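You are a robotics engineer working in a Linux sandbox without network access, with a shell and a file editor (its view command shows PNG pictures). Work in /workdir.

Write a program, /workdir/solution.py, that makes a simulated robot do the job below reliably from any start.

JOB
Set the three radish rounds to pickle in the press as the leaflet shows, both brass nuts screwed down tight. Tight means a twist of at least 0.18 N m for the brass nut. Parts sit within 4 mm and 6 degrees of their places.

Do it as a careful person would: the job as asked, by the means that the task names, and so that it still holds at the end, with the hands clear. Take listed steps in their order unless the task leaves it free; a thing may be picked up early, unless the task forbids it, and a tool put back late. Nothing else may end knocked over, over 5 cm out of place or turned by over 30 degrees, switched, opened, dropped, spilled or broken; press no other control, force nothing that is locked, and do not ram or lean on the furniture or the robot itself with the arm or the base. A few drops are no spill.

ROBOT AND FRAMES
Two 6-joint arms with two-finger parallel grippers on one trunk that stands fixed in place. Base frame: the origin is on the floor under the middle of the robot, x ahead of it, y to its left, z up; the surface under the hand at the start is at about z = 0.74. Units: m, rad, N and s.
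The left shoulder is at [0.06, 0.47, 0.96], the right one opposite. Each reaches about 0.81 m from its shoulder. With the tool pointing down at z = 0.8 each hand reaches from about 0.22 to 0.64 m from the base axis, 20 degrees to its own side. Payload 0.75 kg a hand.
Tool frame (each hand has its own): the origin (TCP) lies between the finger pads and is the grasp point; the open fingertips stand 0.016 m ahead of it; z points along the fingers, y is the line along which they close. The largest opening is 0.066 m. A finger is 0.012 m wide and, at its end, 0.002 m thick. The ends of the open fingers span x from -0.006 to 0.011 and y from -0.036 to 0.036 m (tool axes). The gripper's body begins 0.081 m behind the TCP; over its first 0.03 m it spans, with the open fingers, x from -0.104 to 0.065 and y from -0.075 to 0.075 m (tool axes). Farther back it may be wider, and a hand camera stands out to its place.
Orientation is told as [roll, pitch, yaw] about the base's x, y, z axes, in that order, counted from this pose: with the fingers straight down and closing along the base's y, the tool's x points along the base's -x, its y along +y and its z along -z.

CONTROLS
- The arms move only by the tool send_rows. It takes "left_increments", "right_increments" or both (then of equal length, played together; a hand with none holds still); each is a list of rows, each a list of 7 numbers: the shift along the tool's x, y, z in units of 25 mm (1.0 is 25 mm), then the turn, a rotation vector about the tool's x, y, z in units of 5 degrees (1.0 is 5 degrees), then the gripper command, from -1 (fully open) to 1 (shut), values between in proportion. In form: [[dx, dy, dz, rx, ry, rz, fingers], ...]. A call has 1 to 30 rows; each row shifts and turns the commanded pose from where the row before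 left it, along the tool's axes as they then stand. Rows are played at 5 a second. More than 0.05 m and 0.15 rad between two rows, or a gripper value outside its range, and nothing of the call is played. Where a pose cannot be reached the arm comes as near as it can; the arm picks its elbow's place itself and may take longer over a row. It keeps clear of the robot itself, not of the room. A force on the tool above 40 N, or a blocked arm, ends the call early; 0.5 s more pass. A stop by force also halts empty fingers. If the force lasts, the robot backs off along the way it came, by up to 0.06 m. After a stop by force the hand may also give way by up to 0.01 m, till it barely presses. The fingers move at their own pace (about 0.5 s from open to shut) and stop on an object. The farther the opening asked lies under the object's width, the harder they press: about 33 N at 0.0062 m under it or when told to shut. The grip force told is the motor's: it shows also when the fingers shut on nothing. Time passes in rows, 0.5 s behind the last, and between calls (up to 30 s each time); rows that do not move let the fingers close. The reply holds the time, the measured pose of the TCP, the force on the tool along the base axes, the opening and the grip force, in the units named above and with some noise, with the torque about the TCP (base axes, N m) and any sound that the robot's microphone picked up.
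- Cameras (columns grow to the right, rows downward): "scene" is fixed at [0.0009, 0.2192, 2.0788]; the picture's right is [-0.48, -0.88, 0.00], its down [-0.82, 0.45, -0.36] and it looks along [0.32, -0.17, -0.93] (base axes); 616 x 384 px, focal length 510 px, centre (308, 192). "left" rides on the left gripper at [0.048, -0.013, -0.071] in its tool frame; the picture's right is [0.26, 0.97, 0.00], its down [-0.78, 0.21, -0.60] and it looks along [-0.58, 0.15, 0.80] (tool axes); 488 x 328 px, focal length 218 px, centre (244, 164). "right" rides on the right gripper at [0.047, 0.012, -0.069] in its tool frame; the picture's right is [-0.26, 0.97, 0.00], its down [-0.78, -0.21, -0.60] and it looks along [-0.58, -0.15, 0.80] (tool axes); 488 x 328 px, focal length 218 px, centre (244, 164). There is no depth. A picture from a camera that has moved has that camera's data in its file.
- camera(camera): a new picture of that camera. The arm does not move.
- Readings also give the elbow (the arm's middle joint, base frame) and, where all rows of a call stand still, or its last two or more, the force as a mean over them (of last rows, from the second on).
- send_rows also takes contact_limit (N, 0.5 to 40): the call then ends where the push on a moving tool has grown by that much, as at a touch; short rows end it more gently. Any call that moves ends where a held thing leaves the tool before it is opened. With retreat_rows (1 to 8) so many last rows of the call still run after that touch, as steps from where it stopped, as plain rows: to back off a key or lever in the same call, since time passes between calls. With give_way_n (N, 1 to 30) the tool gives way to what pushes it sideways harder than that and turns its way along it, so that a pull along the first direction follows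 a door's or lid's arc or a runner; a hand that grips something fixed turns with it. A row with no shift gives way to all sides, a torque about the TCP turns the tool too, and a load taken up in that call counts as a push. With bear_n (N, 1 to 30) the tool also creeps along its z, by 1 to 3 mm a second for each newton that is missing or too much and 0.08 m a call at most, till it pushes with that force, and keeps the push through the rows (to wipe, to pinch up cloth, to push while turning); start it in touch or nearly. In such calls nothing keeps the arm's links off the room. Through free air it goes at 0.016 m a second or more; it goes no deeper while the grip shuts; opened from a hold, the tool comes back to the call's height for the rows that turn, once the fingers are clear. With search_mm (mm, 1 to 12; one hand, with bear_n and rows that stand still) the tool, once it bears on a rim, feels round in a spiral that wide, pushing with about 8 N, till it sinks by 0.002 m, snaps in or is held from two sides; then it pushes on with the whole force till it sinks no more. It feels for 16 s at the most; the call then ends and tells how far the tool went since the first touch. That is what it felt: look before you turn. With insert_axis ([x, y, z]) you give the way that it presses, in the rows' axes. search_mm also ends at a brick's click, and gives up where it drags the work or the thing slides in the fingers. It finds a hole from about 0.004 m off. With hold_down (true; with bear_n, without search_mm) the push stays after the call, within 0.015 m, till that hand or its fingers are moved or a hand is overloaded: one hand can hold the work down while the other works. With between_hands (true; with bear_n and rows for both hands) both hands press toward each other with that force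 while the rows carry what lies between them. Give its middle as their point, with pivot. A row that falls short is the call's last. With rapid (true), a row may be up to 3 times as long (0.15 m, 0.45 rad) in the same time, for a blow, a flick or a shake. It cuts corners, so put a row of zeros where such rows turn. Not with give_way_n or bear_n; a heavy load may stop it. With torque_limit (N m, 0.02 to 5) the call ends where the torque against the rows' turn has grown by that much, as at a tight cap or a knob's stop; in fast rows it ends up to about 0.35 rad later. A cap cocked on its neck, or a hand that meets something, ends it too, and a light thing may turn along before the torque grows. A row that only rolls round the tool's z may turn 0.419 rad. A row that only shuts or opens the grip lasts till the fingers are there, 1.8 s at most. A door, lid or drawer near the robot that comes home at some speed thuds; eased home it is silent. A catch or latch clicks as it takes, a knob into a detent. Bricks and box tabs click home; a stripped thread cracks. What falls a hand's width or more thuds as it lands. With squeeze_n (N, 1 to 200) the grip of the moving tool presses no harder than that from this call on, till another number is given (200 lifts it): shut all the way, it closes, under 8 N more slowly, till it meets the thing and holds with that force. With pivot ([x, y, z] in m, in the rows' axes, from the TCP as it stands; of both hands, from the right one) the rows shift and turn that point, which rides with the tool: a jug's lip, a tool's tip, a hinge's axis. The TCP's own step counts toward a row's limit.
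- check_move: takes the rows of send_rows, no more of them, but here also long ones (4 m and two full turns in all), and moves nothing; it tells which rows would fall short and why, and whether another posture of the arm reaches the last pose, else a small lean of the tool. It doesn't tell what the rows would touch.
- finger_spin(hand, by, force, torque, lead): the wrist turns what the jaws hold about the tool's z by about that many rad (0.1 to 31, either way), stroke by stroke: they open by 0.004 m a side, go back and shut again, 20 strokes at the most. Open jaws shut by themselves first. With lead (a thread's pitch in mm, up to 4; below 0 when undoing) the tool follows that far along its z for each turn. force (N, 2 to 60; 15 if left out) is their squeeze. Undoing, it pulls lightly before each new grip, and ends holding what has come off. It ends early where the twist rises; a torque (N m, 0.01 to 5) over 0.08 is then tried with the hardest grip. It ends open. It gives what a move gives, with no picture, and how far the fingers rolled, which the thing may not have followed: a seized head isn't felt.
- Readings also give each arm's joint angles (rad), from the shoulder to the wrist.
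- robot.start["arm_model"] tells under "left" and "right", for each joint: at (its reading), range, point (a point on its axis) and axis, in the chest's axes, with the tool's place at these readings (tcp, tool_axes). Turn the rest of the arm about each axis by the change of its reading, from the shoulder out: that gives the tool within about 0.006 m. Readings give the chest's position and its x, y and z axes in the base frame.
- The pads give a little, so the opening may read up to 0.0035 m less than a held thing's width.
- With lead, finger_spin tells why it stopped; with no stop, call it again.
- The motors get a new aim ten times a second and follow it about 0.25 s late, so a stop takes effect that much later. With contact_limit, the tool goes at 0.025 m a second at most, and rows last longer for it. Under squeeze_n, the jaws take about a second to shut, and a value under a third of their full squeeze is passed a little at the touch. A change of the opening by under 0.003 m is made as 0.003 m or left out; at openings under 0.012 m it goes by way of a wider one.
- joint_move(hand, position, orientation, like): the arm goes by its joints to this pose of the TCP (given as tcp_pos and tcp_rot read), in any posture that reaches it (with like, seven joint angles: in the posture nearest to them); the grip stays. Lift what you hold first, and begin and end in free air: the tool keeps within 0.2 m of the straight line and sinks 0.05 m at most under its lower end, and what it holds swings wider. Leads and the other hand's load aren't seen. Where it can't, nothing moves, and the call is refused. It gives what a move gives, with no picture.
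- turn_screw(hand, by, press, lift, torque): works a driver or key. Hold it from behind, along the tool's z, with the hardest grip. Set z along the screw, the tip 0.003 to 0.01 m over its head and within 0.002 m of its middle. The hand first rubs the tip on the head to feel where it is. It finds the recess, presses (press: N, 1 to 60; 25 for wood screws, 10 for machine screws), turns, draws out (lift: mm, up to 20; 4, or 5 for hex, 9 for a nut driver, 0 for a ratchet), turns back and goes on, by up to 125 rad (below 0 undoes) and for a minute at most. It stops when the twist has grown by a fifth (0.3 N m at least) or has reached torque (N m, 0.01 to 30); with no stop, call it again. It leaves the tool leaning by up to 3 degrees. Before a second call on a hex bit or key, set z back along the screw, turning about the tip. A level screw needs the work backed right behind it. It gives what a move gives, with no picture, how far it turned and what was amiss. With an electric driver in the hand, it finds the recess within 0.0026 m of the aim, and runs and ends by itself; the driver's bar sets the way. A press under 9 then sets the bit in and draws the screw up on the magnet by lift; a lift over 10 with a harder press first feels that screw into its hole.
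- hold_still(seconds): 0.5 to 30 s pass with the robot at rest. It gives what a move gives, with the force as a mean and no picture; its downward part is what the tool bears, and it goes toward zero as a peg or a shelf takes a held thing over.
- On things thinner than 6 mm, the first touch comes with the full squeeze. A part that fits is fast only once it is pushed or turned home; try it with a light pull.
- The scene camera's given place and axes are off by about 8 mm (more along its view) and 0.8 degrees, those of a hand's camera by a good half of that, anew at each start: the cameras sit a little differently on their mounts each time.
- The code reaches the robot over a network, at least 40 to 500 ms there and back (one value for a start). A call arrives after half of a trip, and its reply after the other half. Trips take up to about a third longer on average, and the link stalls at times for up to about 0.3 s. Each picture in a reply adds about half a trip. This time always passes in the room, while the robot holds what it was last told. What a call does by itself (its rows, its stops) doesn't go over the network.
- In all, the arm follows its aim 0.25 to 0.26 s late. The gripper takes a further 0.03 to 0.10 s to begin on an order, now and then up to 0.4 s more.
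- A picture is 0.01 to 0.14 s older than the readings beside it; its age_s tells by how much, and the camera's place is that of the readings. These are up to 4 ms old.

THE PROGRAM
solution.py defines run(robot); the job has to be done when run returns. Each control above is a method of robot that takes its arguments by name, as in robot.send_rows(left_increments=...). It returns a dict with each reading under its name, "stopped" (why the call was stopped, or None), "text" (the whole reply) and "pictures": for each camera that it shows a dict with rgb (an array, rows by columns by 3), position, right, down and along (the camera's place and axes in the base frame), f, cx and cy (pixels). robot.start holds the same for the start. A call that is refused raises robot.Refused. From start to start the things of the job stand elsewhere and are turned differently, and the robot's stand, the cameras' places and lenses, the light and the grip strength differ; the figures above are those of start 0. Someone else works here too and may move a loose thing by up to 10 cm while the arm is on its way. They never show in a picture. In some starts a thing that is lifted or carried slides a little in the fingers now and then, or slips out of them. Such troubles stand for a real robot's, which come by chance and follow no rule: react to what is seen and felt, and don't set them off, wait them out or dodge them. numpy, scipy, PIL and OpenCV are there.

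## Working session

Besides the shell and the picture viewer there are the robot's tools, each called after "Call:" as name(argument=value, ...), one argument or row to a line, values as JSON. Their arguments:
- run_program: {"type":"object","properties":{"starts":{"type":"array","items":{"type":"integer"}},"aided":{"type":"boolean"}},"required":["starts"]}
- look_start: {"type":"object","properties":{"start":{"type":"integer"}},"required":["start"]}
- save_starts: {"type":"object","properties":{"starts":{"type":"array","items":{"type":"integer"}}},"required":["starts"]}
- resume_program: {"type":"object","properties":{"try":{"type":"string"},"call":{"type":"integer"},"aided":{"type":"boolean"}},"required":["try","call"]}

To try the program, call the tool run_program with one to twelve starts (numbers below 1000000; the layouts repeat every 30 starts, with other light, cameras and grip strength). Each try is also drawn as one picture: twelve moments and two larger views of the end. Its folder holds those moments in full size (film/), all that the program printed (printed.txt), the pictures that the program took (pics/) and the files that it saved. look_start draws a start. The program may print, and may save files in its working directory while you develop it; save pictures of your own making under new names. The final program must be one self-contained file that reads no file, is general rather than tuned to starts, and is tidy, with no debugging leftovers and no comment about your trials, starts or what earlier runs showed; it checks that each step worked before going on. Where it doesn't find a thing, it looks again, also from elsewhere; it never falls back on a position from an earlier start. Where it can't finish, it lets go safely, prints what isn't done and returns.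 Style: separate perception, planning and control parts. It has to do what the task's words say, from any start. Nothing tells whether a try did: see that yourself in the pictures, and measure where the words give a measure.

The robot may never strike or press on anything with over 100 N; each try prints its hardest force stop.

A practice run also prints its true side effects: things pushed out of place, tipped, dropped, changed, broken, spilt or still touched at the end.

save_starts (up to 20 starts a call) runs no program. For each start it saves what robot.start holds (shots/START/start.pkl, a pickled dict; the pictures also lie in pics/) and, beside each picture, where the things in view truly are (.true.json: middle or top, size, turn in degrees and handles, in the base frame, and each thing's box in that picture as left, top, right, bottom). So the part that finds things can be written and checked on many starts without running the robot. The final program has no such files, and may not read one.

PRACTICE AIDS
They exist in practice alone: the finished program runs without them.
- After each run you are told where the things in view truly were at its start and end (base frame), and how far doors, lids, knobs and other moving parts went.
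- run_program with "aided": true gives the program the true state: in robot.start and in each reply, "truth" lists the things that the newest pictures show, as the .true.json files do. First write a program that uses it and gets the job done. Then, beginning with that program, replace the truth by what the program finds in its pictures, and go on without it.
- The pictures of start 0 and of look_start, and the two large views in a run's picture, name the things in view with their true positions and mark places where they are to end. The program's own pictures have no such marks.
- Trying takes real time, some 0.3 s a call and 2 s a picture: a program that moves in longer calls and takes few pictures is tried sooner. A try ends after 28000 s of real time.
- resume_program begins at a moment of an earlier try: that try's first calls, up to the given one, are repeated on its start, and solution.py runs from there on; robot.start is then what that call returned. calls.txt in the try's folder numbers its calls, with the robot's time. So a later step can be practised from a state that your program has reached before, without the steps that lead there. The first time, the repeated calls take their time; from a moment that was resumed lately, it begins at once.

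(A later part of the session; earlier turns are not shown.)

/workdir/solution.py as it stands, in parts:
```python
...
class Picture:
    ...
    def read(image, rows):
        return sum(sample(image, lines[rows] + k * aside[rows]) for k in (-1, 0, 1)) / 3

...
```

```bash
cd /workdir; cat src/50_arm.py src/62_fitting_in.py
```

```text
# ======================================================================================
# Control: a soft arm with friction in its joints
# ======================================================================================

Contact = namedtuple("Contact", "tool moment")


class Arm:
    """Moves one tool to true poses, making up for joint offsets, sag and friction."""

    FRICTION = 2.6  # the upward force that the joints' friction feigns on the way down, at the most

    def __init__(self, robot, hand):
        self.robot, self.hand, self.model = robot, hand, ArmModel(hand)
        self.trim = np.zeros(6)  # what the joints have lately lacked in free air
        self.fingers, self.shot = -1.0, None
        self.load = self.hold = None  # the thing in the fingers, and its pose along the tool's axes
        self._read(robot.start)
        self.command = read_pose(robot.start, hand)

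    def _call(self, control, **arguments):
        try:
            self._read(control(**arguments))
        except self.robot.Refused as refusal:
            self._anchor()
            raise Setback(f"the {self.hand} arm refused a move ({refusal})") from None

    def _read(self, reply):
        self.reply = reply
        self.joints = joints_for(self.hand, read_pose(reply, self.hand))
        self.opening = reply[self.hand + "_opening"]
        self.borne, self.moment = reply[self.hand + "_ft_force"][2], np.array(reply[self.hand + "_moment"])

    @property
    def true_joints(self):
        return self.joints + self.model.offsets

    @property
    def tool(self):
        return self.model.tool(self.joints)

    def _anchor(self):
        """After a stop the robot holds the arm where it stands, and goes on from there."""
        self.command = self._aim(self.true_joints, 0)

    def _aim(self, wanted, way):
        """The command that brings the joints to these true angles, as they move this way."""
        reach = np.linalg.norm((wrist_of(forward(self.hand, wanted)) - SHOULDER[self.hand])[:2])
        sag = np.array([0, 42 * reach, 8, 0, 0, 0]) * 1e-3
        friction = np.array([4, 23 * reach, 5.5, 1, 1, 3.5]) * 1e-3
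        aim = wanted - self.model.offsets - sag + way * friction + self.trim
        aim[2] = max(aim[2], 0.3)
        return forward(self.hand, aim)

    def _play(self, commands, **options):
        rows = []
        for target in commands:
            step = difference(self.command, target)
            count = max(1, math.ceil(np.linalg.norm(step[:3]) / 0.048),
                        math.ceil(np.linalg.norm(step[3:]) / 0.145))
            start = self.command
            for k in range(1, count + 1):
                waypoint = blend(start, target, k / count)
                step = difference(self.command, waypoint)
                rows.append([*map(float, step[:3] / 0.025), *map(float, np.degrees(step[3:]) / 5),
                             self.fingers])
                self.command = waypoint
        for first in range(0, len(rows), 30):
            self._call(self.robot.send_rows, **{self.hand + "_increments": rows[first:first + 30]}, **options)
            if self.reply["stopped"] or "out of reach" in self.reply["text"]:
                self._anchor()
                raise Setback(f"the {self.hand} arm stopped short ({self.reply['stopped']})")

    def press(self, path, start=None):
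        """Aim through true joint angles, whatever holds the arm back; tells which way each went."""
        previous, way, commands = self.true_joints if start is None else start, np.zeros(6), []
        for wanted in path:
            change = np.where(np.abs(wanted - previous) > 1.5e-3, wanted - previous, 0.0)
            way, previous = np.where(change != 0, np.sign(change), way), previous + change
            commands.append(self._aim(wanted, way))
        self._play(commands)
        return way

    def _learn(self, wanted, way):
        lack = np.clip(wanted - self.true_joints, -0.015, 0.015)
        self.trim = np.clip(self.trim + np.where(way == 0, 0.2, 0.35) * lack, -0.02, 0.02)

    def follow(self, path):
        """Go through true joint angles in free air, and learn from what the joints lack at the end."""
        self._learn(path[-1], self.press(path))

    def move(self, goal, pace=0.015):
        self.follow(straight_path(self.hand, self.tool, goal, pace))

    def push(self, goal, pace=0.015, start=None):
        self.press(straight_path(self.hand, self.tool if start is None else start, goal, pace))

    def _big_joints(self, goal):
        """Joint angles for a goal nearby; the shoulder is not turned by less than it sticks."""
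        wanted = joints_for(self.hand, goal)
        if abs(wanted[0] - self.true_joints[0]) < 0.0035:
            wanted[0] = self.true_joints[0]
        return wanted

    def _pointing(self, joints, goal):
        """The same big joints, with the wrist bent so that the tool is plumb with the goal."""
        wrist = wrist_of(forward(self.hand, joints))
        across = (goal[:2, 3] - wrist[:2]) / HAND_LENGTH
        axis = np.r_[across, -math.sqrt(1 - across @ across)]
        R = rot_exp(np.cross(goal[:3, 2], axis)) @ goal[:3, :3]
        return joints_for(self.hand, pose(wrist + HAND_LENGTH * axis, R))

    def nudge(self, goal):
        """A short step. The big joints stick, so the smaller ones do their last millimetres."""
        now, wanted = self.true_joints, self._big_joints(goal)
        kept = np.r_[wanted[0], now[1:]]
        lever = (wrist_of(forward(self.hand, kept + 1e-4 * np.eye(6)[2]))
                 - wrist_of(forward(self.hand, kept))) / 1e-4
        gap = wrist_of(goal) - wrist_of(forward(self.hand, kept))
        bend = gap[2] / lever[2] if abs(gap[2]) > 0.0015 else 0.0
        if np.linalg.norm(gap - bend * lever) < 0.0025 and abs(gap[2]) < 0.007:
            wanted[1:3] = now[1:3] + [0, bend]
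        wanted = self._pointing(wanted, goal)
        self.follow([now + 0.7 * (wanted - now), wanted])

    def miss(self, goal):
        """How far the tool is off sideways, in height and in its turn about the vertical."""
        gap = self.tool[:3, 3] - goal[:3, 3]
        return np.linalg.norm(gap[:2]), gap[2], rot_log(self.tool[:3, :3] @ goal[:3, :3].T)[2]

    def settle(self, goal, within, height=0.003, turn=0.012, rounds=6):
        for _ in range(rounds):
            aside, above, twist = self.miss(goal)
            if aside < within and abs(above) < height and abs(twist) < turn:
                break
            self.nudge(goal)

    def descend(self, goal, stride=0.008, tipping=np.inf, gently=True):
        """Down till something bears or tips the tool, and no farther than goal; tells of a contact."""
        level, last = self.tool[2, 3], self.true_joints
        while level > goal[2, 3] + 0.001:
            step, before = min(stride, level - goal[2, 3]), self.tool[2, 3]
            level -= step
            wanted = self._pointing(self._big_joints(raised(goal, level - goal[2, 3])), goal)
            way = self.press([last + share * (wanted - last) for share in (0.45, 0.85, 1.0)], last)
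            last, stalled = wanted, before - self.tool[2, 3] < 0.65 * step
            if (self.borne > self.FRICTION * (1.3 if stalled and gently else 2.6)
                    or self.tool[2, 3] - level > 0.012 or np.linalg.norm(self.moment[:2]) > tipping):
                contact = Contact(self.tool, self.moment)
                self.relax()
                return contact
            if self.borne < self.FRICTION or not stalled:
                self._learn(wanted, way)
        return None

    def land(self, goal, stride, beyond=0.012, gently=True):
        """Down onto whatever lies at about the goal; tells how high over the goal that is."""
        contact = self.descend(raised(goal, -beyond), stride, gently=gently)
        return (contact.tool if contact else self.tool)[2, 3] - goal[2, 3]

    def relax(self):
        """Take the command back to where the tool is, so that it no longer pushes."""
        rest = self._aim(self.true_joints, 0)
        self._play([blend(self.command, rest, share) for share in (0.5, 1.0)])

    def jump(self, goal):
        """Go by the robot's own joint move, which also sets the command anew."""
        aim = joints_for(self.hand, goal) - self.model.offsets
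        command = forward(self.hand, aim)
        angles = Rotation.from_matrix(command[:3, :3] @ POINTING_DOWN).as_euler("xyz")
        self._call(self.robot.joint_move, hand=self.hand, position=command[:3, 3].tolist(),
                   orientation=angles.tolist(), like=np.insert(aim, 2, 0.0).tolist())
        self.command, self.trim = command, np.zeros(6)

    def roll(self, angle, pace=0.4, **options):
        """Turn the hand clockwise about its own axis; tells whether it was stopped."""
        count, before = math.ceil(abs(angle) / pace), self.rolled
        rows = [[0.0] * 5 + [math.degrees(angle / count) / 5, self.fingers]] * count
        self._call(self.robot.send_rows, **{self.hand + "_increments": rows}, **options)
        stopped = bool(self.reply["stopped"])
        self.command = self.command @ turn_pose(self.rolled - before if stopped else angle)
        return stopped

    @property
    def rolled(self):
        """How far the hand stands clockwise of the middle of its range."""
        return SIDE[self.hand] * self.joints[5]

    def set_fingers(self, opening, **options):
        fingers = float(np.clip(1 - 2 * opening / FULL_OPENING, -1, 1))
        if fingers != self.fingers:
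            self.fingers = fingers
            self._play([self.command], **options)

    def shoot(self):
        record = self.robot.camera(camera=self.hand)["pictures"][self.hand]
        joints = joints_for(self.hand, told_place(record) @ inverse(CAMERA_MOUNT[self.hand]))
        self.shot = Shot(self.hand, record["rgb"], told_lens(record), joints, self.opening)
        return self.shot

    def blank_picture(self):
        """The camera's lens and what the fingers now cover, for planning a view."""
        return self.model.picture(self.shot._replace(opening=self.opening))


# ======================================================================================
# Control: putting parts in their seats
# ======================================================================================

STUD_TIP, THREAD_LENGTH = 0.012, 0.008  # above a seated nut: the stud's tip, and its first thread
TIP_GAP = 0.004  # the hand turns so much higher than it would hold a seated nut, to clear the bar
BAR_TIP, BAR_DIP = 0.025, 0.013  # how far the bar is tipped, and goes down on its first stud
STROKE = 1.5 * math.pi
TIGHT = 0.18
TIPPING = 0.18  # a moment about a level axis beyond this is not the joints' friction


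def seated(bench, arm, local):
    """The pose of the tool at which its load has this pose along the tub's axes."""
    return bench.world.tub.pose @ local @ inverse(arm.hold)


def line_up(bench, arm, local, height, focus):
    """Hold the load so high over its pose along the tub's axes, by sight."""
    bench.look(arm, bench.world.tub, raised(seated(bench, arm, local), height), focus)
    bench.travel(arm, raised(seated(bench, arm, local), height + 0.004))
    for _ in range(2):
        bench.look_again(arm, bench.world.tub, 0.5)
        arm.settle(raised(seated(bench, arm, local), height), 0.001, turn=0.007)


def lower_in(bench, arm, seat, local):
    """Down to just over the seat. A part that catches is lifted, and shifted away from that side."""
    tub, offset = bench.world.tub, np.zeros(3)
    for corner in itertools.islice(itertools.cycle(circle(2, 4)[0] @ rot_z(math.pi / 4)), 7):
        goal = seated(bench, arm, shifted(local, offset))
        contact = (arm.descend(raised(goal, seat.entry - 0.004), 0.004, TIPPING)
                   or arm.descend(raised(goal, 0.008), tipping=TIPPING))
        if not contact or contact.tool[2, 3] < goal[2, 3] + 0.006:
            return
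        away = np.cross(contact.moment, UP) @ tub.pose[:3, :3]
        away = np.sign(away) * (np.abs(away) > 0.09)
        offset = np.clip(0.6 * offset + 0.0011 * (away if away.any() else corner), -0.002, 0.002)
        rise(arm, 0.007)
        bench.look_again(arm, tub, 0.5)
        goal = seated(bench, arm, shifted(local, offset))
        arm.settle(raised(goal, min(arm.miss(goal)[1], seat.entry + 0.007)), 0.001, turn=0.007)
    raise Setback(f"the {arm.load.shape.name} does not go in")


def touch_down(arm, goal):
    """The last millimetres; the touch pushes the tool aside, which is made good before letting go."""
    arm.settle(raised(goal, arm.miss(goal)[1]), 0.001, 0.01, rounds=3)
    height = arm.land(goal, 0.004)
    if not -0.011 < height < 0.006:
        raise Setback(f"the {arm.load.shape.name} does not come to rest at the right height")
    arm.settle(raised(goal, height + 0.001), 0.0012, 0.003, rounds=4)


def leave(bench, arm, seat, gap):
    """Let go of the load in its seat."""
    thing = arm.load
    depth = release(arm, gap)
    bench.world.put(thing, seat.pose)
    rise(arm, depth + seat.entry + 0.01)


def centre(bench, plan):
    """Slide a round that lies in the tub, but off its seat, to the middle of the bay."""
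    thing, arm, tub = plan.thing, bench.use(plan.hand), bench.world.tub
    offset = plan.press[:3, 3] - thing.position
    bench.inspect(arm, thing, raised(plan.press, 0.045), spread(5, 0.2))
    if not fills(thing, plan.seat):
        thing.attempts += 1
        press = pose(thing.position + offset, plan.press[:3, :3])
        bench.travel(arm, raised(press, 0.03))
        rub(arm, thing, press, (tub.pose @ plan.seat.pose - thing.pose)[:3, 3] * [1, 1, 0])
        bench.world.lay_flat(thing)
        bench.world.put(thing, inverse(tub.pose) @ thing.pose)
        bench.inspect(arm, thing, arm.tool, spread(np.array([4, 4, 0.2]), 0.05))


def put_in_tub(bench, arm, seat, local):
    """The walls guide a broad part, but a round lies free in its bay and is measured there."""
    thing = arm.load
    line_up(bench, arm, local, seat.entry + 0.007, local)
    lower_in(bench, arm, seat, local)
    if thing.shape is RADISH:
        bench.picture(arm)
    touch_down(arm, seated(bench, arm, local))
    leave(bench, arm, seat, 0.005)
    if thing.shape is RADISH:
        thing.attempts += 1
        bench.inspect(arm, thing, arm.tool, spread(np.array([2, 2, 0.2]), 0.05))


def probes(step, rings):
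    """Offsets to try in turn: none at first, then round ever wider rings."""
    yield from (np.zeros(3), np.zeros(3))
    for ring in range(1, rings + 1):
        yield from circle(2 * ring * step, 6 * ring)[0]


def hole_heights(bench, arm):
    """How far the two holes of the held bar stand above the tops of the studs, by sight."""
    bench.picture(arm, widths=(1.0, 2.5))
    bar = inverse(bench.world.tub.pose) @ arm.load.pose
    return [(bar @ post)[2, 3] - TUB.size[2] for post in POST_PLACES]


def bar_goal(bench, arm, local, height, tip=0.0, swing=0.0):
    """The pose of the tool with the bar so high over its seat, tipped and swung about its near hole."""
    turn = POST_PLACES[0] @ pose(rotation=rot_z(swing) @ rot_y(-tip)) @ inverse(POST_PLACES[0])
    return raised(seated(bench, arm, local @ turn), height)


def onto_near_stud(bench, arm, seat, local):
    """Lower the tipped bar on and round the stud; tells the pose at which its hole has taken it."""
    for offset in probes(0.002, 2):
        goal = bar_goal(bench, arm, shifted(local, offset), seat.entry, BAR_TIP)
        arm.settle(raised(goal, 0.005), 0.001, turn=0.005)
        arm.descend(raised(goal, -BAR_DIP), stride=0.006)
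        if hole_heights(bench, arm)[0] < -0.005:
            return shifted(local, offset)
        rise(arm, 0.008)
    raise Setback("the bar does not go on the first post")


def onto_far_stud(bench, arm, seat, local):
    """While the far end rests on its stud, it is swung to and fro and borne down on at once."""
    sweeps = [(0.016, 0.0), (0.028, 0.0), (0.022, 0.001), (-0.022, -0.001)]
    near, far = hole_heights(bench, arm)
    while far > -0.005:
        if not sweeps or reach_slack(arm.model, arm.tool) < -0.02:
            raise Setback("the bar does not go on the second post")
        width, along = sweeps.pop(0)
        tips = np.linspace((far - near) / (2 * POST_X * MM), 0.01, 24)
        swings = width * np.sin(np.linspace(0, 2 * math.pi, len(tips)))
        arm.press([joints_for(arm.hand, bar_goal(bench, arm, shifted(local, [along, 0, 0]),
                                                 seat.entry - BAR_DIP, *turn))
                   for turn in zip(tips, swings)])
        near, far = hole_heights(bench, arm)


def put_on_posts(bench, arm, seat, local):
    """The hole between the fingers takes its stud first. A bar that fails leaves the way it came."""
    tipped_bar = inverse(bench.world.tub.pose) @ bar_goal(bench, arm, local, 0.0, BAR_TIP) @ arm.hold
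    line_up(bench, arm, tipped_bar, seat.entry + 0.005, raised(local @ POST_PLACES[0], seat.entry))
    clear = raised(arm.tool, 0.005)
    try:
        local = onto_near_stud(bench, arm, seat, local)
        onto_far_stud(bench, arm, seat, local)
        if arm.land(seated(bench, arm, local), 0.006) > 0.005:
            raise Setback("the bar does not come down on the plate")
    except Setback:
        arm.move(clear, 0.006)
        raise
    leave(bench, arm, seat, 0.014)


def tap(arm, goal, gently):
    """Down onto the stud; tells how high over the goal the nut stops, still upright in the fingers."""
    arm.settle(raised(goal, STUD_TIP + 0.004), 0.001, 0.002)
    height = arm.land(goal, 0.003 if gently else 0.004, 0.008, gently)
    picture = arm.model.picture(arm.shoot())
    if height < 0.001 or tilt_in_hand(picture, NUT, arm.tool @ pose(PINCH), arm.tool @ arm.hold) > 0.35:
        raise Setback("the nut has tipped in the fingers")
    return height


def find_stud(arm, goal):
    """Feel the stud's tip beside the goal, then tap on and round the goal till the nut sinks lower."""
    aside = 0.005 * goal[:3, 1]
    tip = tap(arm, shifted(goal, aside), gently=True)
    for offset in (np.zeros(3), -aside, *probes(0.003, 2)):
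        rise(arm, 0.008)
        height = tap(arm, shifted(goal, offset), gently=False)
        if height < tip - 0.009:
            break
        if height < tip - 0.0035:
            return
        tip = max(tip, height)
    raise Setback("the nut does not go on its stud")


def regrip(arm, axis, squeeze, on_pad=0.0):
    """Let go of the nut, turn the hand back and take hold again, so far along the pads."""
    arm.set_fingers(GRIPS[NUT].width + 0.012)
    arm.roll(-STROKE / 2 - arm.rolled)
    goal = pose(axis, tool_turn(yaw_of(arm.tool) + math.pi)) @ pose((-on_pad, 0, 0))
    arm.settle(goal, 0.0015, 0.0015, rounds=4)
    arm.set_fingers(0.0, squeeze_n=squeeze)
    if abs(arm.opening - GRIPS[NUT].width) > 0.004:
        raise Setback("the nut is not between the fingers")


def wring(arm):
    """Turn in small steps till the pads have slipped over a lobe; tells the twist that the nut has held."""
    start, twists, held = arm.tool, [], 0.0
    while len(twists) < 26 and held < 1.8 * TIGHT and arm.miss(start)[0] < 0.003:
        arm.roll(0.025)
        twists.append(arm.moment[2])
        held = max(held, sum(twists[-3:]) / 3)
    return held


def run_down(arm, level):
    """Spin the nut with a grip that slips before the tub would turn, then tighten it.

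    The twist that is read includes friction, so a narrow pass has to be repeated.
    """
    axis, twists = np.r_[arm.tool[:2, 3], level], []
    for _ in range(18):
        if twists or arm.roll(STROKE / 2 - arm.rolled, pace=0.17, torque_limit=0.1):
            regrip(arm, axis, 200, PINCH[0])
            twists = [twist for twist in (*twists, wring(arm)) if twist > TIGHT]
            if max(twists, default=0) > (1.8 - 0.2 * len(twists)) * TIGHT:
                return
        else:
            axis[:2] = (axis[:2] + arm.tool[:2, 3]) / 2
        if not twists:
            regrip(arm, axis, 19)
    raise Setback("the nut does not get tight")


def tighten(bench, arm, seat, level):
    """A nut that may have taken the thread is never pulled up, whatever goes wrong."""
    nut = arm.load
    try:
        run_down(arm, level)
    except Setback:
        release(arm, 0.012)
        bench.world.put(nut, raised(seat.pose, THREAD_LENGTH))
        raise
    leave(bench, arm, seat, 0.012)


def screw_on(bench, arm, seat, local):
    line_up(bench, arm, local, STUD_TIP + 0.005, raised(local, seat.entry))
    find_stud(arm, seated(bench, arm, local))
    tighten(bench, arm, seat, arm.tool[2, 3] - THREAD_LENGTH + TIP_GAP)


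def screw_further(bench, plan):
    """Go on with a nut that was left on its stud."""
    arm, tub = bench.use(plan.hand), bench.world.tub
    local = raised(inverse(tub.pose) @ plan.target @ plan.grip, TIP_GAP)
    goal = approach(bench, arm, tub, local, depth_of(NUT, plan.grip) + STUD_TIP + 0.008)
    plan.thing.seat = None
    grasp(arm, goal, GRIPS[NUT], plan.opening)
    arm.load, arm.hold = plan.thing, inverse(plan.grip)
    tighten(bench, arm, plan.seat, goal[2, 3])


def install(bench, carry):
    """Pick a part up and put it in its seat."""
    tub, seat = bench.world.tub, carry.seat
    local = inverse(tub.pose) @ carry.target
    if seat.shape in BROAD:
        arm = bench.use(carry.hand)
        arm.set_fingers(FULL_OPENING)
        bench.look(arm, tub, raised(carry.target @ carry.grip, seat.entry), local)
    fitting = {BAR: put_on_posts, NUT: screw_on}.get(seat.shape, put_in_tub)
    fitting(bench, pick(bench, carry), seat, local)
```

```bash
cd /workdir; sed -n 68,140p src/42_grips.py; sed -n 32,139p src/43_planner.py; sed -n 191,400p src/43_planner.py
```

```text
def fills(thing, seat):
    """Whether the thing was seen to sit right; the margin grows toward the 4 mm allowed, try by try."""
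    if thing.shape is not seat.shape or thing.seat is None:
        return False
    gap = (thing.seat - seat.pose)[:3, 3]
    return (np.linalg.norm(gap[:2]) < min(0.0025 + 0.0005 * thing.attempts, 0.0045)
            and abs(gap[2]) < 0.006 and tilt_of(thing.seat) < math.radians(5))


def open_seats(world):
    return [seat for seat in SEATS if not any(fills(thing, seat) for thing in world.things)]
def upright(T):
    return flat_pose(*T[:2, 3], yaw_of(T), T[2, 3])


def widened(points, margin):
    return np.vstack([points + offset for offset in circle(2 * margin, 8)[0]])


class Planner:
    """Chooses hands, grips and stopovers by the reach and the room that they leave."""

    def __init__(self, world, models):
        self.world, self.models = world, models
        self.random = np.random.default_rng(0)
        self.board_moved = False  # it is eased aside once at the most
        self.tub_rest, self.tub_moves = None, 0  # where the tub was last left, and the moves since
        self.mishaps = {hand: [] for hand in SIDE}  # tool poses at which a step has failed

    def _rate(self, hand, terrain, tools, opening, rise=0.05, stretch=False):
        """Merit of each tool pose, by the reach and the room that it leaves; at a stretch, the reach is greater."""
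        model = self.models[hand]
        raised_slack = reach_slack(model, raised(tools, rise))
        slack = np.minimum(reach_slack(model, tools), raised_slack)
        usable = (np.minimum(reach_slack(model, tools, STRETCHED), raised_slack) if stretch else slack) > 0
        room = np.full(slack.shape, -1.0)
        room[usable] = terrain.room(tools[usable], hand_points(hand, opening))
        merits = np.minimum(slack / 0.08, 1) + 0.1 * slack + 14 * np.sqrt(np.abs(room))
        return np.where(room < 0, -np.inf, merits - self._distrust(hand, tools))

    def _merits(self, hand, terrain, shape, T, opening, **reach):
        """Merit of each grip (rows) at each turn that leaves the thing the same (columns)."""
        grips = GRIPS[shape]
        tools = (T @ grips.turns)[None] @ grips.poses[:, None]
        return self._rate(hand, terrain, tools, opening, **reach) - grips.costs[:, None] / 2

    def _distrust(self, hand, tools):
        """How often steps have failed at or over these tool poses."""
        return sum((np.linalg.norm((tools - failed)[..., :2, 3], axis=-1) < 0.012) * 0.7 *
                   (np.linalg.norm((tools - failed)[..., :3, :3], axis=(-1, -2)) < 0.17)
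                   for failed in self.mishaps[hand])

    def _options(self, terrain, shape, T, opening, styles=True, **reach):
        """For each hand and grip: its merit at the best of those turns, and that turn."""
        merits = np.array([self._merits(hand, terrain, shape, T, opening, **reach) for hand in SIDE])
        return Option(np.where(styles, merits.max(2), -np.inf), merits.argmax(2))

    def _seat_options(self, terrain, seat):
        return self._options(terrain, seat.shape, self.world.tub.pose @ seat.pose,
                             GRIPS[seat.shape].width + 0.002, seat.styles, rise=seat.entry + 0.005)

    def _pick_options(self, terrain, thing):
        """Open wide where there is room, else narrowly. Small things slide badly, so the arm stretches for them."""
        found, small = [], thing.kind in (RADISH, NUT)
        for gap, cost in ((0.016, 0.0), (0.007, 0.6)):
            opening = GRIPS[thing.shape].width + gap
            option = self._options(terrain, thing.shape, self.world.resting(thing), opening, stretch=small)
            found.append((Option(option.merit - cost, option.turn), opening))
        return found

    @staticmethod
    def _pairing(first, second):
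        """Merits of holding on from one pose to the other; the worse end counts the more."""
        return np.minimum(first.merit, second.merit) + (first.merit + second.merit) / 2

    def _carry(self, thing, picks, place, target, seat=None):
        grips, carries = GRIPS[thing.shape], []
        for pick, opening in picks:
            merits = self._pairing(pick, place)
            best = np.unravel_index(merits.argmax(), merits.shape)
            carries.append(Carry(merits[best], thing, list(SIDE)[best[0]], grips.poses[best[1]],
                                 grips.turns[pick.turn[best]], opening,
                                 target @ grips.turns[place.turn[best]], seat))
        return self._best(carries)

    @staticmethod
    def _best(carries):
        return max((c for c in carries if c and c.merit > -np.inf), key=lambda c: c.merit, default=None)

    def direct(self, thing, seat):
        terrain = Terrain(self.world, thing)
        return self._carry(thing, self._pick_options(terrain, thing), self._seat_options(terrain, seat),
                           self.world.tub.pose @ seat.pose, seat)

    def _free_spots(self, terrain, thing):
        """Poses on the table or the board at which the thing would lie well clear of all else."""
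        places = list(itertools.product(np.arange(0.24, 0.64, 0.015), np.arange(-0.4, 0.41, 0.015)))
        yaws = np.arange(0, thing.shape.symmetry or 0.1, math.pi / 8)
        spots = []
        for level, margin in ((TABLE_Z, 0.016), (TABLE_Z + BOARD.size[2], 0.008)):
            poses = np.array([flat_pose(x, y, yaw, level) for x, y in places for yaw in yaws])
            spots += list(poses[terrain.crowding(thing.shape, poses, margin) == 0])
        return np.reshape(spots, (-1, 4, 4))[self.random.permutation(len(spots))]

    def _turned_spots(self, terrain, thing):
        """Free spots, each at all the turns that leave the thing the same."""
        spots = (self._free_spots(terrain, thing)[:300, None] @ GRIPS[thing.shape].turns).reshape(-1, 4, 4)
        if not len(spots):
            raise Setback(f"there is no free spot for the {thing.shape.name}")
        return spots

    def _spots_in_reach(self, terrain, thing, picks):
        """The free spots to which a hand gets with a grip by which it can take the thing."""
        grips, usable = GRIPS[thing.shape], np.isfinite([pick.merit for pick, _ in picks]).any(0)
        for spot in self._free_spots(terrain, thing) if usable.any() else ():
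            if any((reach_slack(model, (spot @ grips.turns)[:, None] @ grips.poses[styles]) > 0).any()
                   for model, styles in zip(self.models.values(), usable)):
                yield spot

            point = apply(thing.pose, spot + shape.top_at(spot) * UP)
            R = tool_turn(bearing(hand, point) + swing, lean, bearing(hand, point))
            press = pose(point - R @ [PINCH[0], 0, FINGERTIP], R)
            press = raised(press, np.abs(R[2, :2]) @ [0.0065, 0.0022])
            if itself.room(raised(press, 0.003)[None], hand_points(hand, 0.0)) > 0:
                tools, model = shifted(press, shifts), self.models[hand]
                fine = passable & (reach_slack(model, raised(tools, -0.012), STRETCHED) > 0.005)
                fine &= reach_slack(model, raised(tools, 0.03)) > 0
                fine[fine] = around.room(raised(tools[fine], 0.003), hand_points(hand, 0.0)) >= 0.004
                presses.append((hand, press))
                feasible.append(fine)
        return presses, np.array(feasible)

    def slide(self, thing, seat):
        """A straight slide toward the nearest place at which the thing can be picked up, best for good."""
        terrain, shape, half = Terrain(self.world, thing), thing.shape, 26
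        here, cells = (half, half), np.dstack(np.indices((2 * half + 1,) * 2))
        shifts = (cells - here) @ np.eye(2, 3) * 0.01
        poses = shifted(flat_pose(*thing.position[:2], yaw_of(thing.pose)), shifts)
        crowding = terrain.crowding(shape, poses.reshape(-1, 4, 4), 0.008).reshape(poses.shape[:2])
        presses, feasible = self._presses(thing, shifts, crowding <= crowding[here] + 0.5)
        if not presses:
            return None
        regions = [feasible[[hand == other for other, _ in presses]].any(0) for hand in SIDE]
        way, onward = flood(regions, here), self._seat_options(terrain, seat)
        merits = np.full(way.shape, -np.inf)
        for cell in map(tuple, cells[np.isfinite(way) & (crowding == 0) & (cells.sum(2) % 2 == 0)]):
            pick = self._options(terrain, shape, poses[cell], GRIPS[shape].width + 0.016)
            merits[cell] = max(self._pairing(pick, onward).max(), 2 * pick.merit.max() - 2.5) - 0.04 * way[cell]
        if np.isinf(merits.max()):
            return None
        rest = flood(regions, np.unravel_index(merits.argmax(), merits.shape))
        for cell in sorted(map(tuple, cells[rest < rest[here] - 1]), key=lambda c: rest[c] + 0.3 * way[c]):
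            rows, columns = np.round(np.linspace(here, cell, 2 * half)).astype(int).T
            for k in np.flatnonzero(feasible[:, rows, columns].all(1)):
                return Slide(thing, *presses[k], shifts[cell])
        return None

    def unblock(self, thing):
        """A carry that takes a loose neighbour away from the thing."""
        around = widened(apply(thing.pose, thing.shape.corners), 0.09)
        for other in self.world.loose_within(around, thing):
            carry = self.stopover(other, keep_off=around)
            if carry:
                return carry
        return None

    def candidates(self, seat):
        """The parts that may go on a seat; of two nuts, the one on the stud or on its side."""
        loose = [t for t in self.world.things if t.kind is seat.shape and t.pose is not None
                 and not any(fills(t, other) for other in SEATS)]
        if seat.shape is NUT:
            side = (self.world.tub.pose[:3, :3] @ seat.pose[:3, 3])[1]
            return sorted(loose, key=lambda t: (t.seat is not None, side * t.position[1]))[-1:]
        return loose

    def toward(self, seat):
        """The best move toward putting a part on the seat."""
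        things = self.candidates(seat)
        if not things:
            return None
        if things[0].shape is not seat.shape:
            return self.righting(things[0]) or self.slide(things[0], seat) or self.unblock(things[0])
        direct = self._best(self.direct(t, seat) for t in things if t.stopovers > 1 or not self.world.leans(t))
        if direct and direct.merit > 2.8:
            return direct
        if np.isinf(self._seat_options(Terrain(self.world), seat).merit.max()):
            return None
        return (self._best([direct, *(self.stopover(thing, seat) for thing in things)])
                or next(filter(None, (self.slide(thing, seat) for thing in things)), None)
                or self.unblock(things[0]))

    def _tub_place(self, tub):
        """The place for the tub between the arms, and how far the board keeps it from there."""
        posts = np.array([(tub @ post)[:2, 3] for post in POST_PLACES])
        posts[:, 0] = np.minimum(posts[:, 0], TUB_REACH[0])
        place = flat_pose(posts[:, 0].mean(), np.clip(tub[1, 3], -TUB_REACH[1], TUB_REACH[1]),
                          math.atan2(*(posts[1] - posts[0])[::-1]), tub[2, 3])
        terrain = Terrain(self.world, *(t for t in self.world.things if t is not self.world.board))
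        allowed = terrain.crowding(TUB, tub[None], 0.006)[0] + 0.5
        for short in np.arange(0, 0.08, 0.004):
            lane = np.array([blend(tub, shifted(place, [short, 0, 0]), k / 5) for k in range(1, 6)])
            if terrain.crowding(TUB, lane, 0.006).max() <= allowed:
                return lane[-1], short
        return place, 0.0

    def _short_slide(self, thing, shift):
        """The first hand and press that take the thing so far, if there is one."""
        presses, feasible = self._presses(thing, np.linspace(0, shift, 4), np.ones(4, bool))
        return next((press for press, fine in zip(presses, feasible) if fine.all()), None)

    def _board_slide(self, distance):
        shift = np.array([-min(distance, BOARD_LEEWAY), 0, 0])
        way = self._short_slide(self.world.board, shift)
        return way and Slide(self.world.board, *way, shift)

    def _stray_move(self, thing):
        """A move that brings a round, which lies astray in the tub, to the nearest open bay."""
        shifts = [((self.world.tub.pose @ seat.pose - thing.pose)[:3, 3] * [1, 1, 0], seat)
                  for seat in open_seats(self.world) if seat.shape is RADISH]
        shift, seat = min(shifts, key=lambda pair: np.linalg.norm(pair[0]))
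        way = self._short_slide(thing, shift)
        return Centring(thing, *way, seat) if way else self.direct(thing, seat)

    def _tub_move(self):
        """The next move that brings the tub within easy reach of both arms; None once it is."""
        tub = self.world.tub
        place, short = self._tub_place(upright(tub.pose))
        if short > 0.01 and self.world.board.pose is not None and not self.board_moved:
            self.board_moved = True
            return self._board_slide(short + 0.004) or self._tub_move()
        if max(np.linalg.norm(((place - tub.pose) @ post)[:2, 3]) for post in POST_PLACES) < 0.009:
            return None
        lane = np.vstack([apply(T, TUB.footprints[0]) for T in (tub.pose, place)])
        for thing in self.world.loose_within(lane, tub):
            carry = self.stopover(thing, keep_off=widened(lane, 0.02))
            if carry:
                return carry
        with_tub, without = Terrain(self.world), Terrain(self.world, tub)
        grips, drags = GRIPS[POST], []
        for post, hand in itertools.product(POST_PLACES, SIDE):
            start = upright(tub.pose) @ post
            shift = (place @ post - start)[:3, 3]
            merits = np.minimum(self._merits(hand, with_tub, POST, start, grips.width + 0.016),
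                                self._merits(hand, without, POST, shifted(start, shift), grips.width))
            style, turn = np.unravel_index(merits.argmax(), merits.shape)
            pulling = shift @ unit(start[:3, 3] - tub.position)
            if merits.max() > -np.inf and np.linalg.norm(shift) > 0.005:
                drags.append((pulling + np.linalg.norm(shift) + 0.001 * merits.max(),
                              Drag(hand, post, grips.turns[turn] @ grips.poses[style], shift)))
        return max(drags, key=lambda drag: drag[0])[1] if drags else None

    def next_move(self, seat):
        """First the tub is brought near, and the nuts out from behind it before it is built up."""
        tub = self.world.tub
        for thing in self.world.things:
            if thing.pose is not None and thing.seat is None:
                self.world.lay_flat(thing)
        if self.tub_rest is None or np.abs(apply(tub.pose - self.tub_rest, TUB.corners)).max() > 0.015:
            move = self._tub_move() if self.tub_moves < 8 else None
            if move:
                self.tub_moves += 1
                return move
            self.tub_rest, self.tub_moves = tub.pose, 0
        for thing in self.candidates(seat):
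            if seat.shape is RADISH and self.world.in_tub(thing):
                return self._stray_move(thing)
            if seat.shape is NUT and thing.seat is not None:
                carry = self.direct(thing, seat)
                return carry and Tightening(*carry)
        for nut_seat in NUT_SEATS if seat is PLATE_SEAT else ():
            move = self.toward(nut_seat)
            if move and (isinstance(move, Slide) or move.seat is None) and move.thing.stopovers < 2:
                return move
        return self.toward(seat)
```

```bash
cd /workdir; awk 'length>112 {print FILENAME": "FNR": "length": "$0}' src/*.py; python -m pyflakes solution.py 2>&1 | head; python - <<'E'
import ast,re,collections
s=open('/workdir/solution.py').read(); t=ast.parse(s)
words=collections.Counter(re.findall(r'[A-Za-z_]\w*',s))
for n in ast.walk(t):
    if isinstance(n,(ast.FunctionDef,ast.ClassDef)) and words[n.name]<2 and not n.name.startswith('__'): print('unused',n.name)
    if isinstance(n,ast.Name) and isinstance(n.ctx,ast.Store) and words[n.id]<2: print('unused var',n.id,n.lineno)
    if isinstance(n,ast.Attribute) and isinstance(n.ctx,ast.Store) and words[n.attr]<2: print('unused attr',n.attr,n.lineno)
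    if isinstance(n,ast.arg) and words[n.arg]<2: print('unused arg',n.arg,n.lineno)
E
grep -n -i "truth\|open(\|pickle\b\|start [0-9]\|run [0-9]\|trial\|debug" solution.py
```

```text
src/32_survey.py: 77: 119:         """The hull of the broad patches that have the table's colour, but for the next table and the robot's stand."""
src/32_survey.py: 248: 114:         return max((base + top for base, top in tops if top and thing.shape not in (TUB, BOARD)), default=TABLE_Z)
src/32_survey.py: 268: 115:         """Fit the thing on the first surface along the line of sight; None if the picture does not bear it out."""
src/32_survey.py: 286: 113:             rated = [(self._credit(sighting.pose, found), sighting.pose) for sighting in itertools.chain(*found)]
src/32_survey.py: 288: 117:                 if lacking and credit and all(t.pose is None or apart(T, t.pose) > 0.7 * shape.size[0] for t in kin):
src/43_planner.py: 51: 116:         """Merit of each tool pose, by the reach and the room that it leaves; at a stretch, the reach is greater."""
src/43_planner.py: 83: 116:         """Open wide where there is room, else narrowly. Small things slide badly, so the arm stretches for them."""
src/43_planner.py: 145: 115:         picks, onward, carries = self._pick_options(terrain, thing), seat and self._seat_options(terrain, seat), []
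src/43_planner.py: 167: 117:                 merits[style], nut, hand, grips.poses[style], grips.turns[pick.turn[k, style]], opening, spot, None))
src/60_bench.py: 55: 113:             if not calibration.add_fingers(shots) or sum(calibration.add(shot, TUB, 0.55) for shot in shots) < 3:
python3.13: No module named pyflakes
unused wrap
1:"""Assemble the pickle press: grid, three radish rounds, plate, cross bar and two nuts.
```

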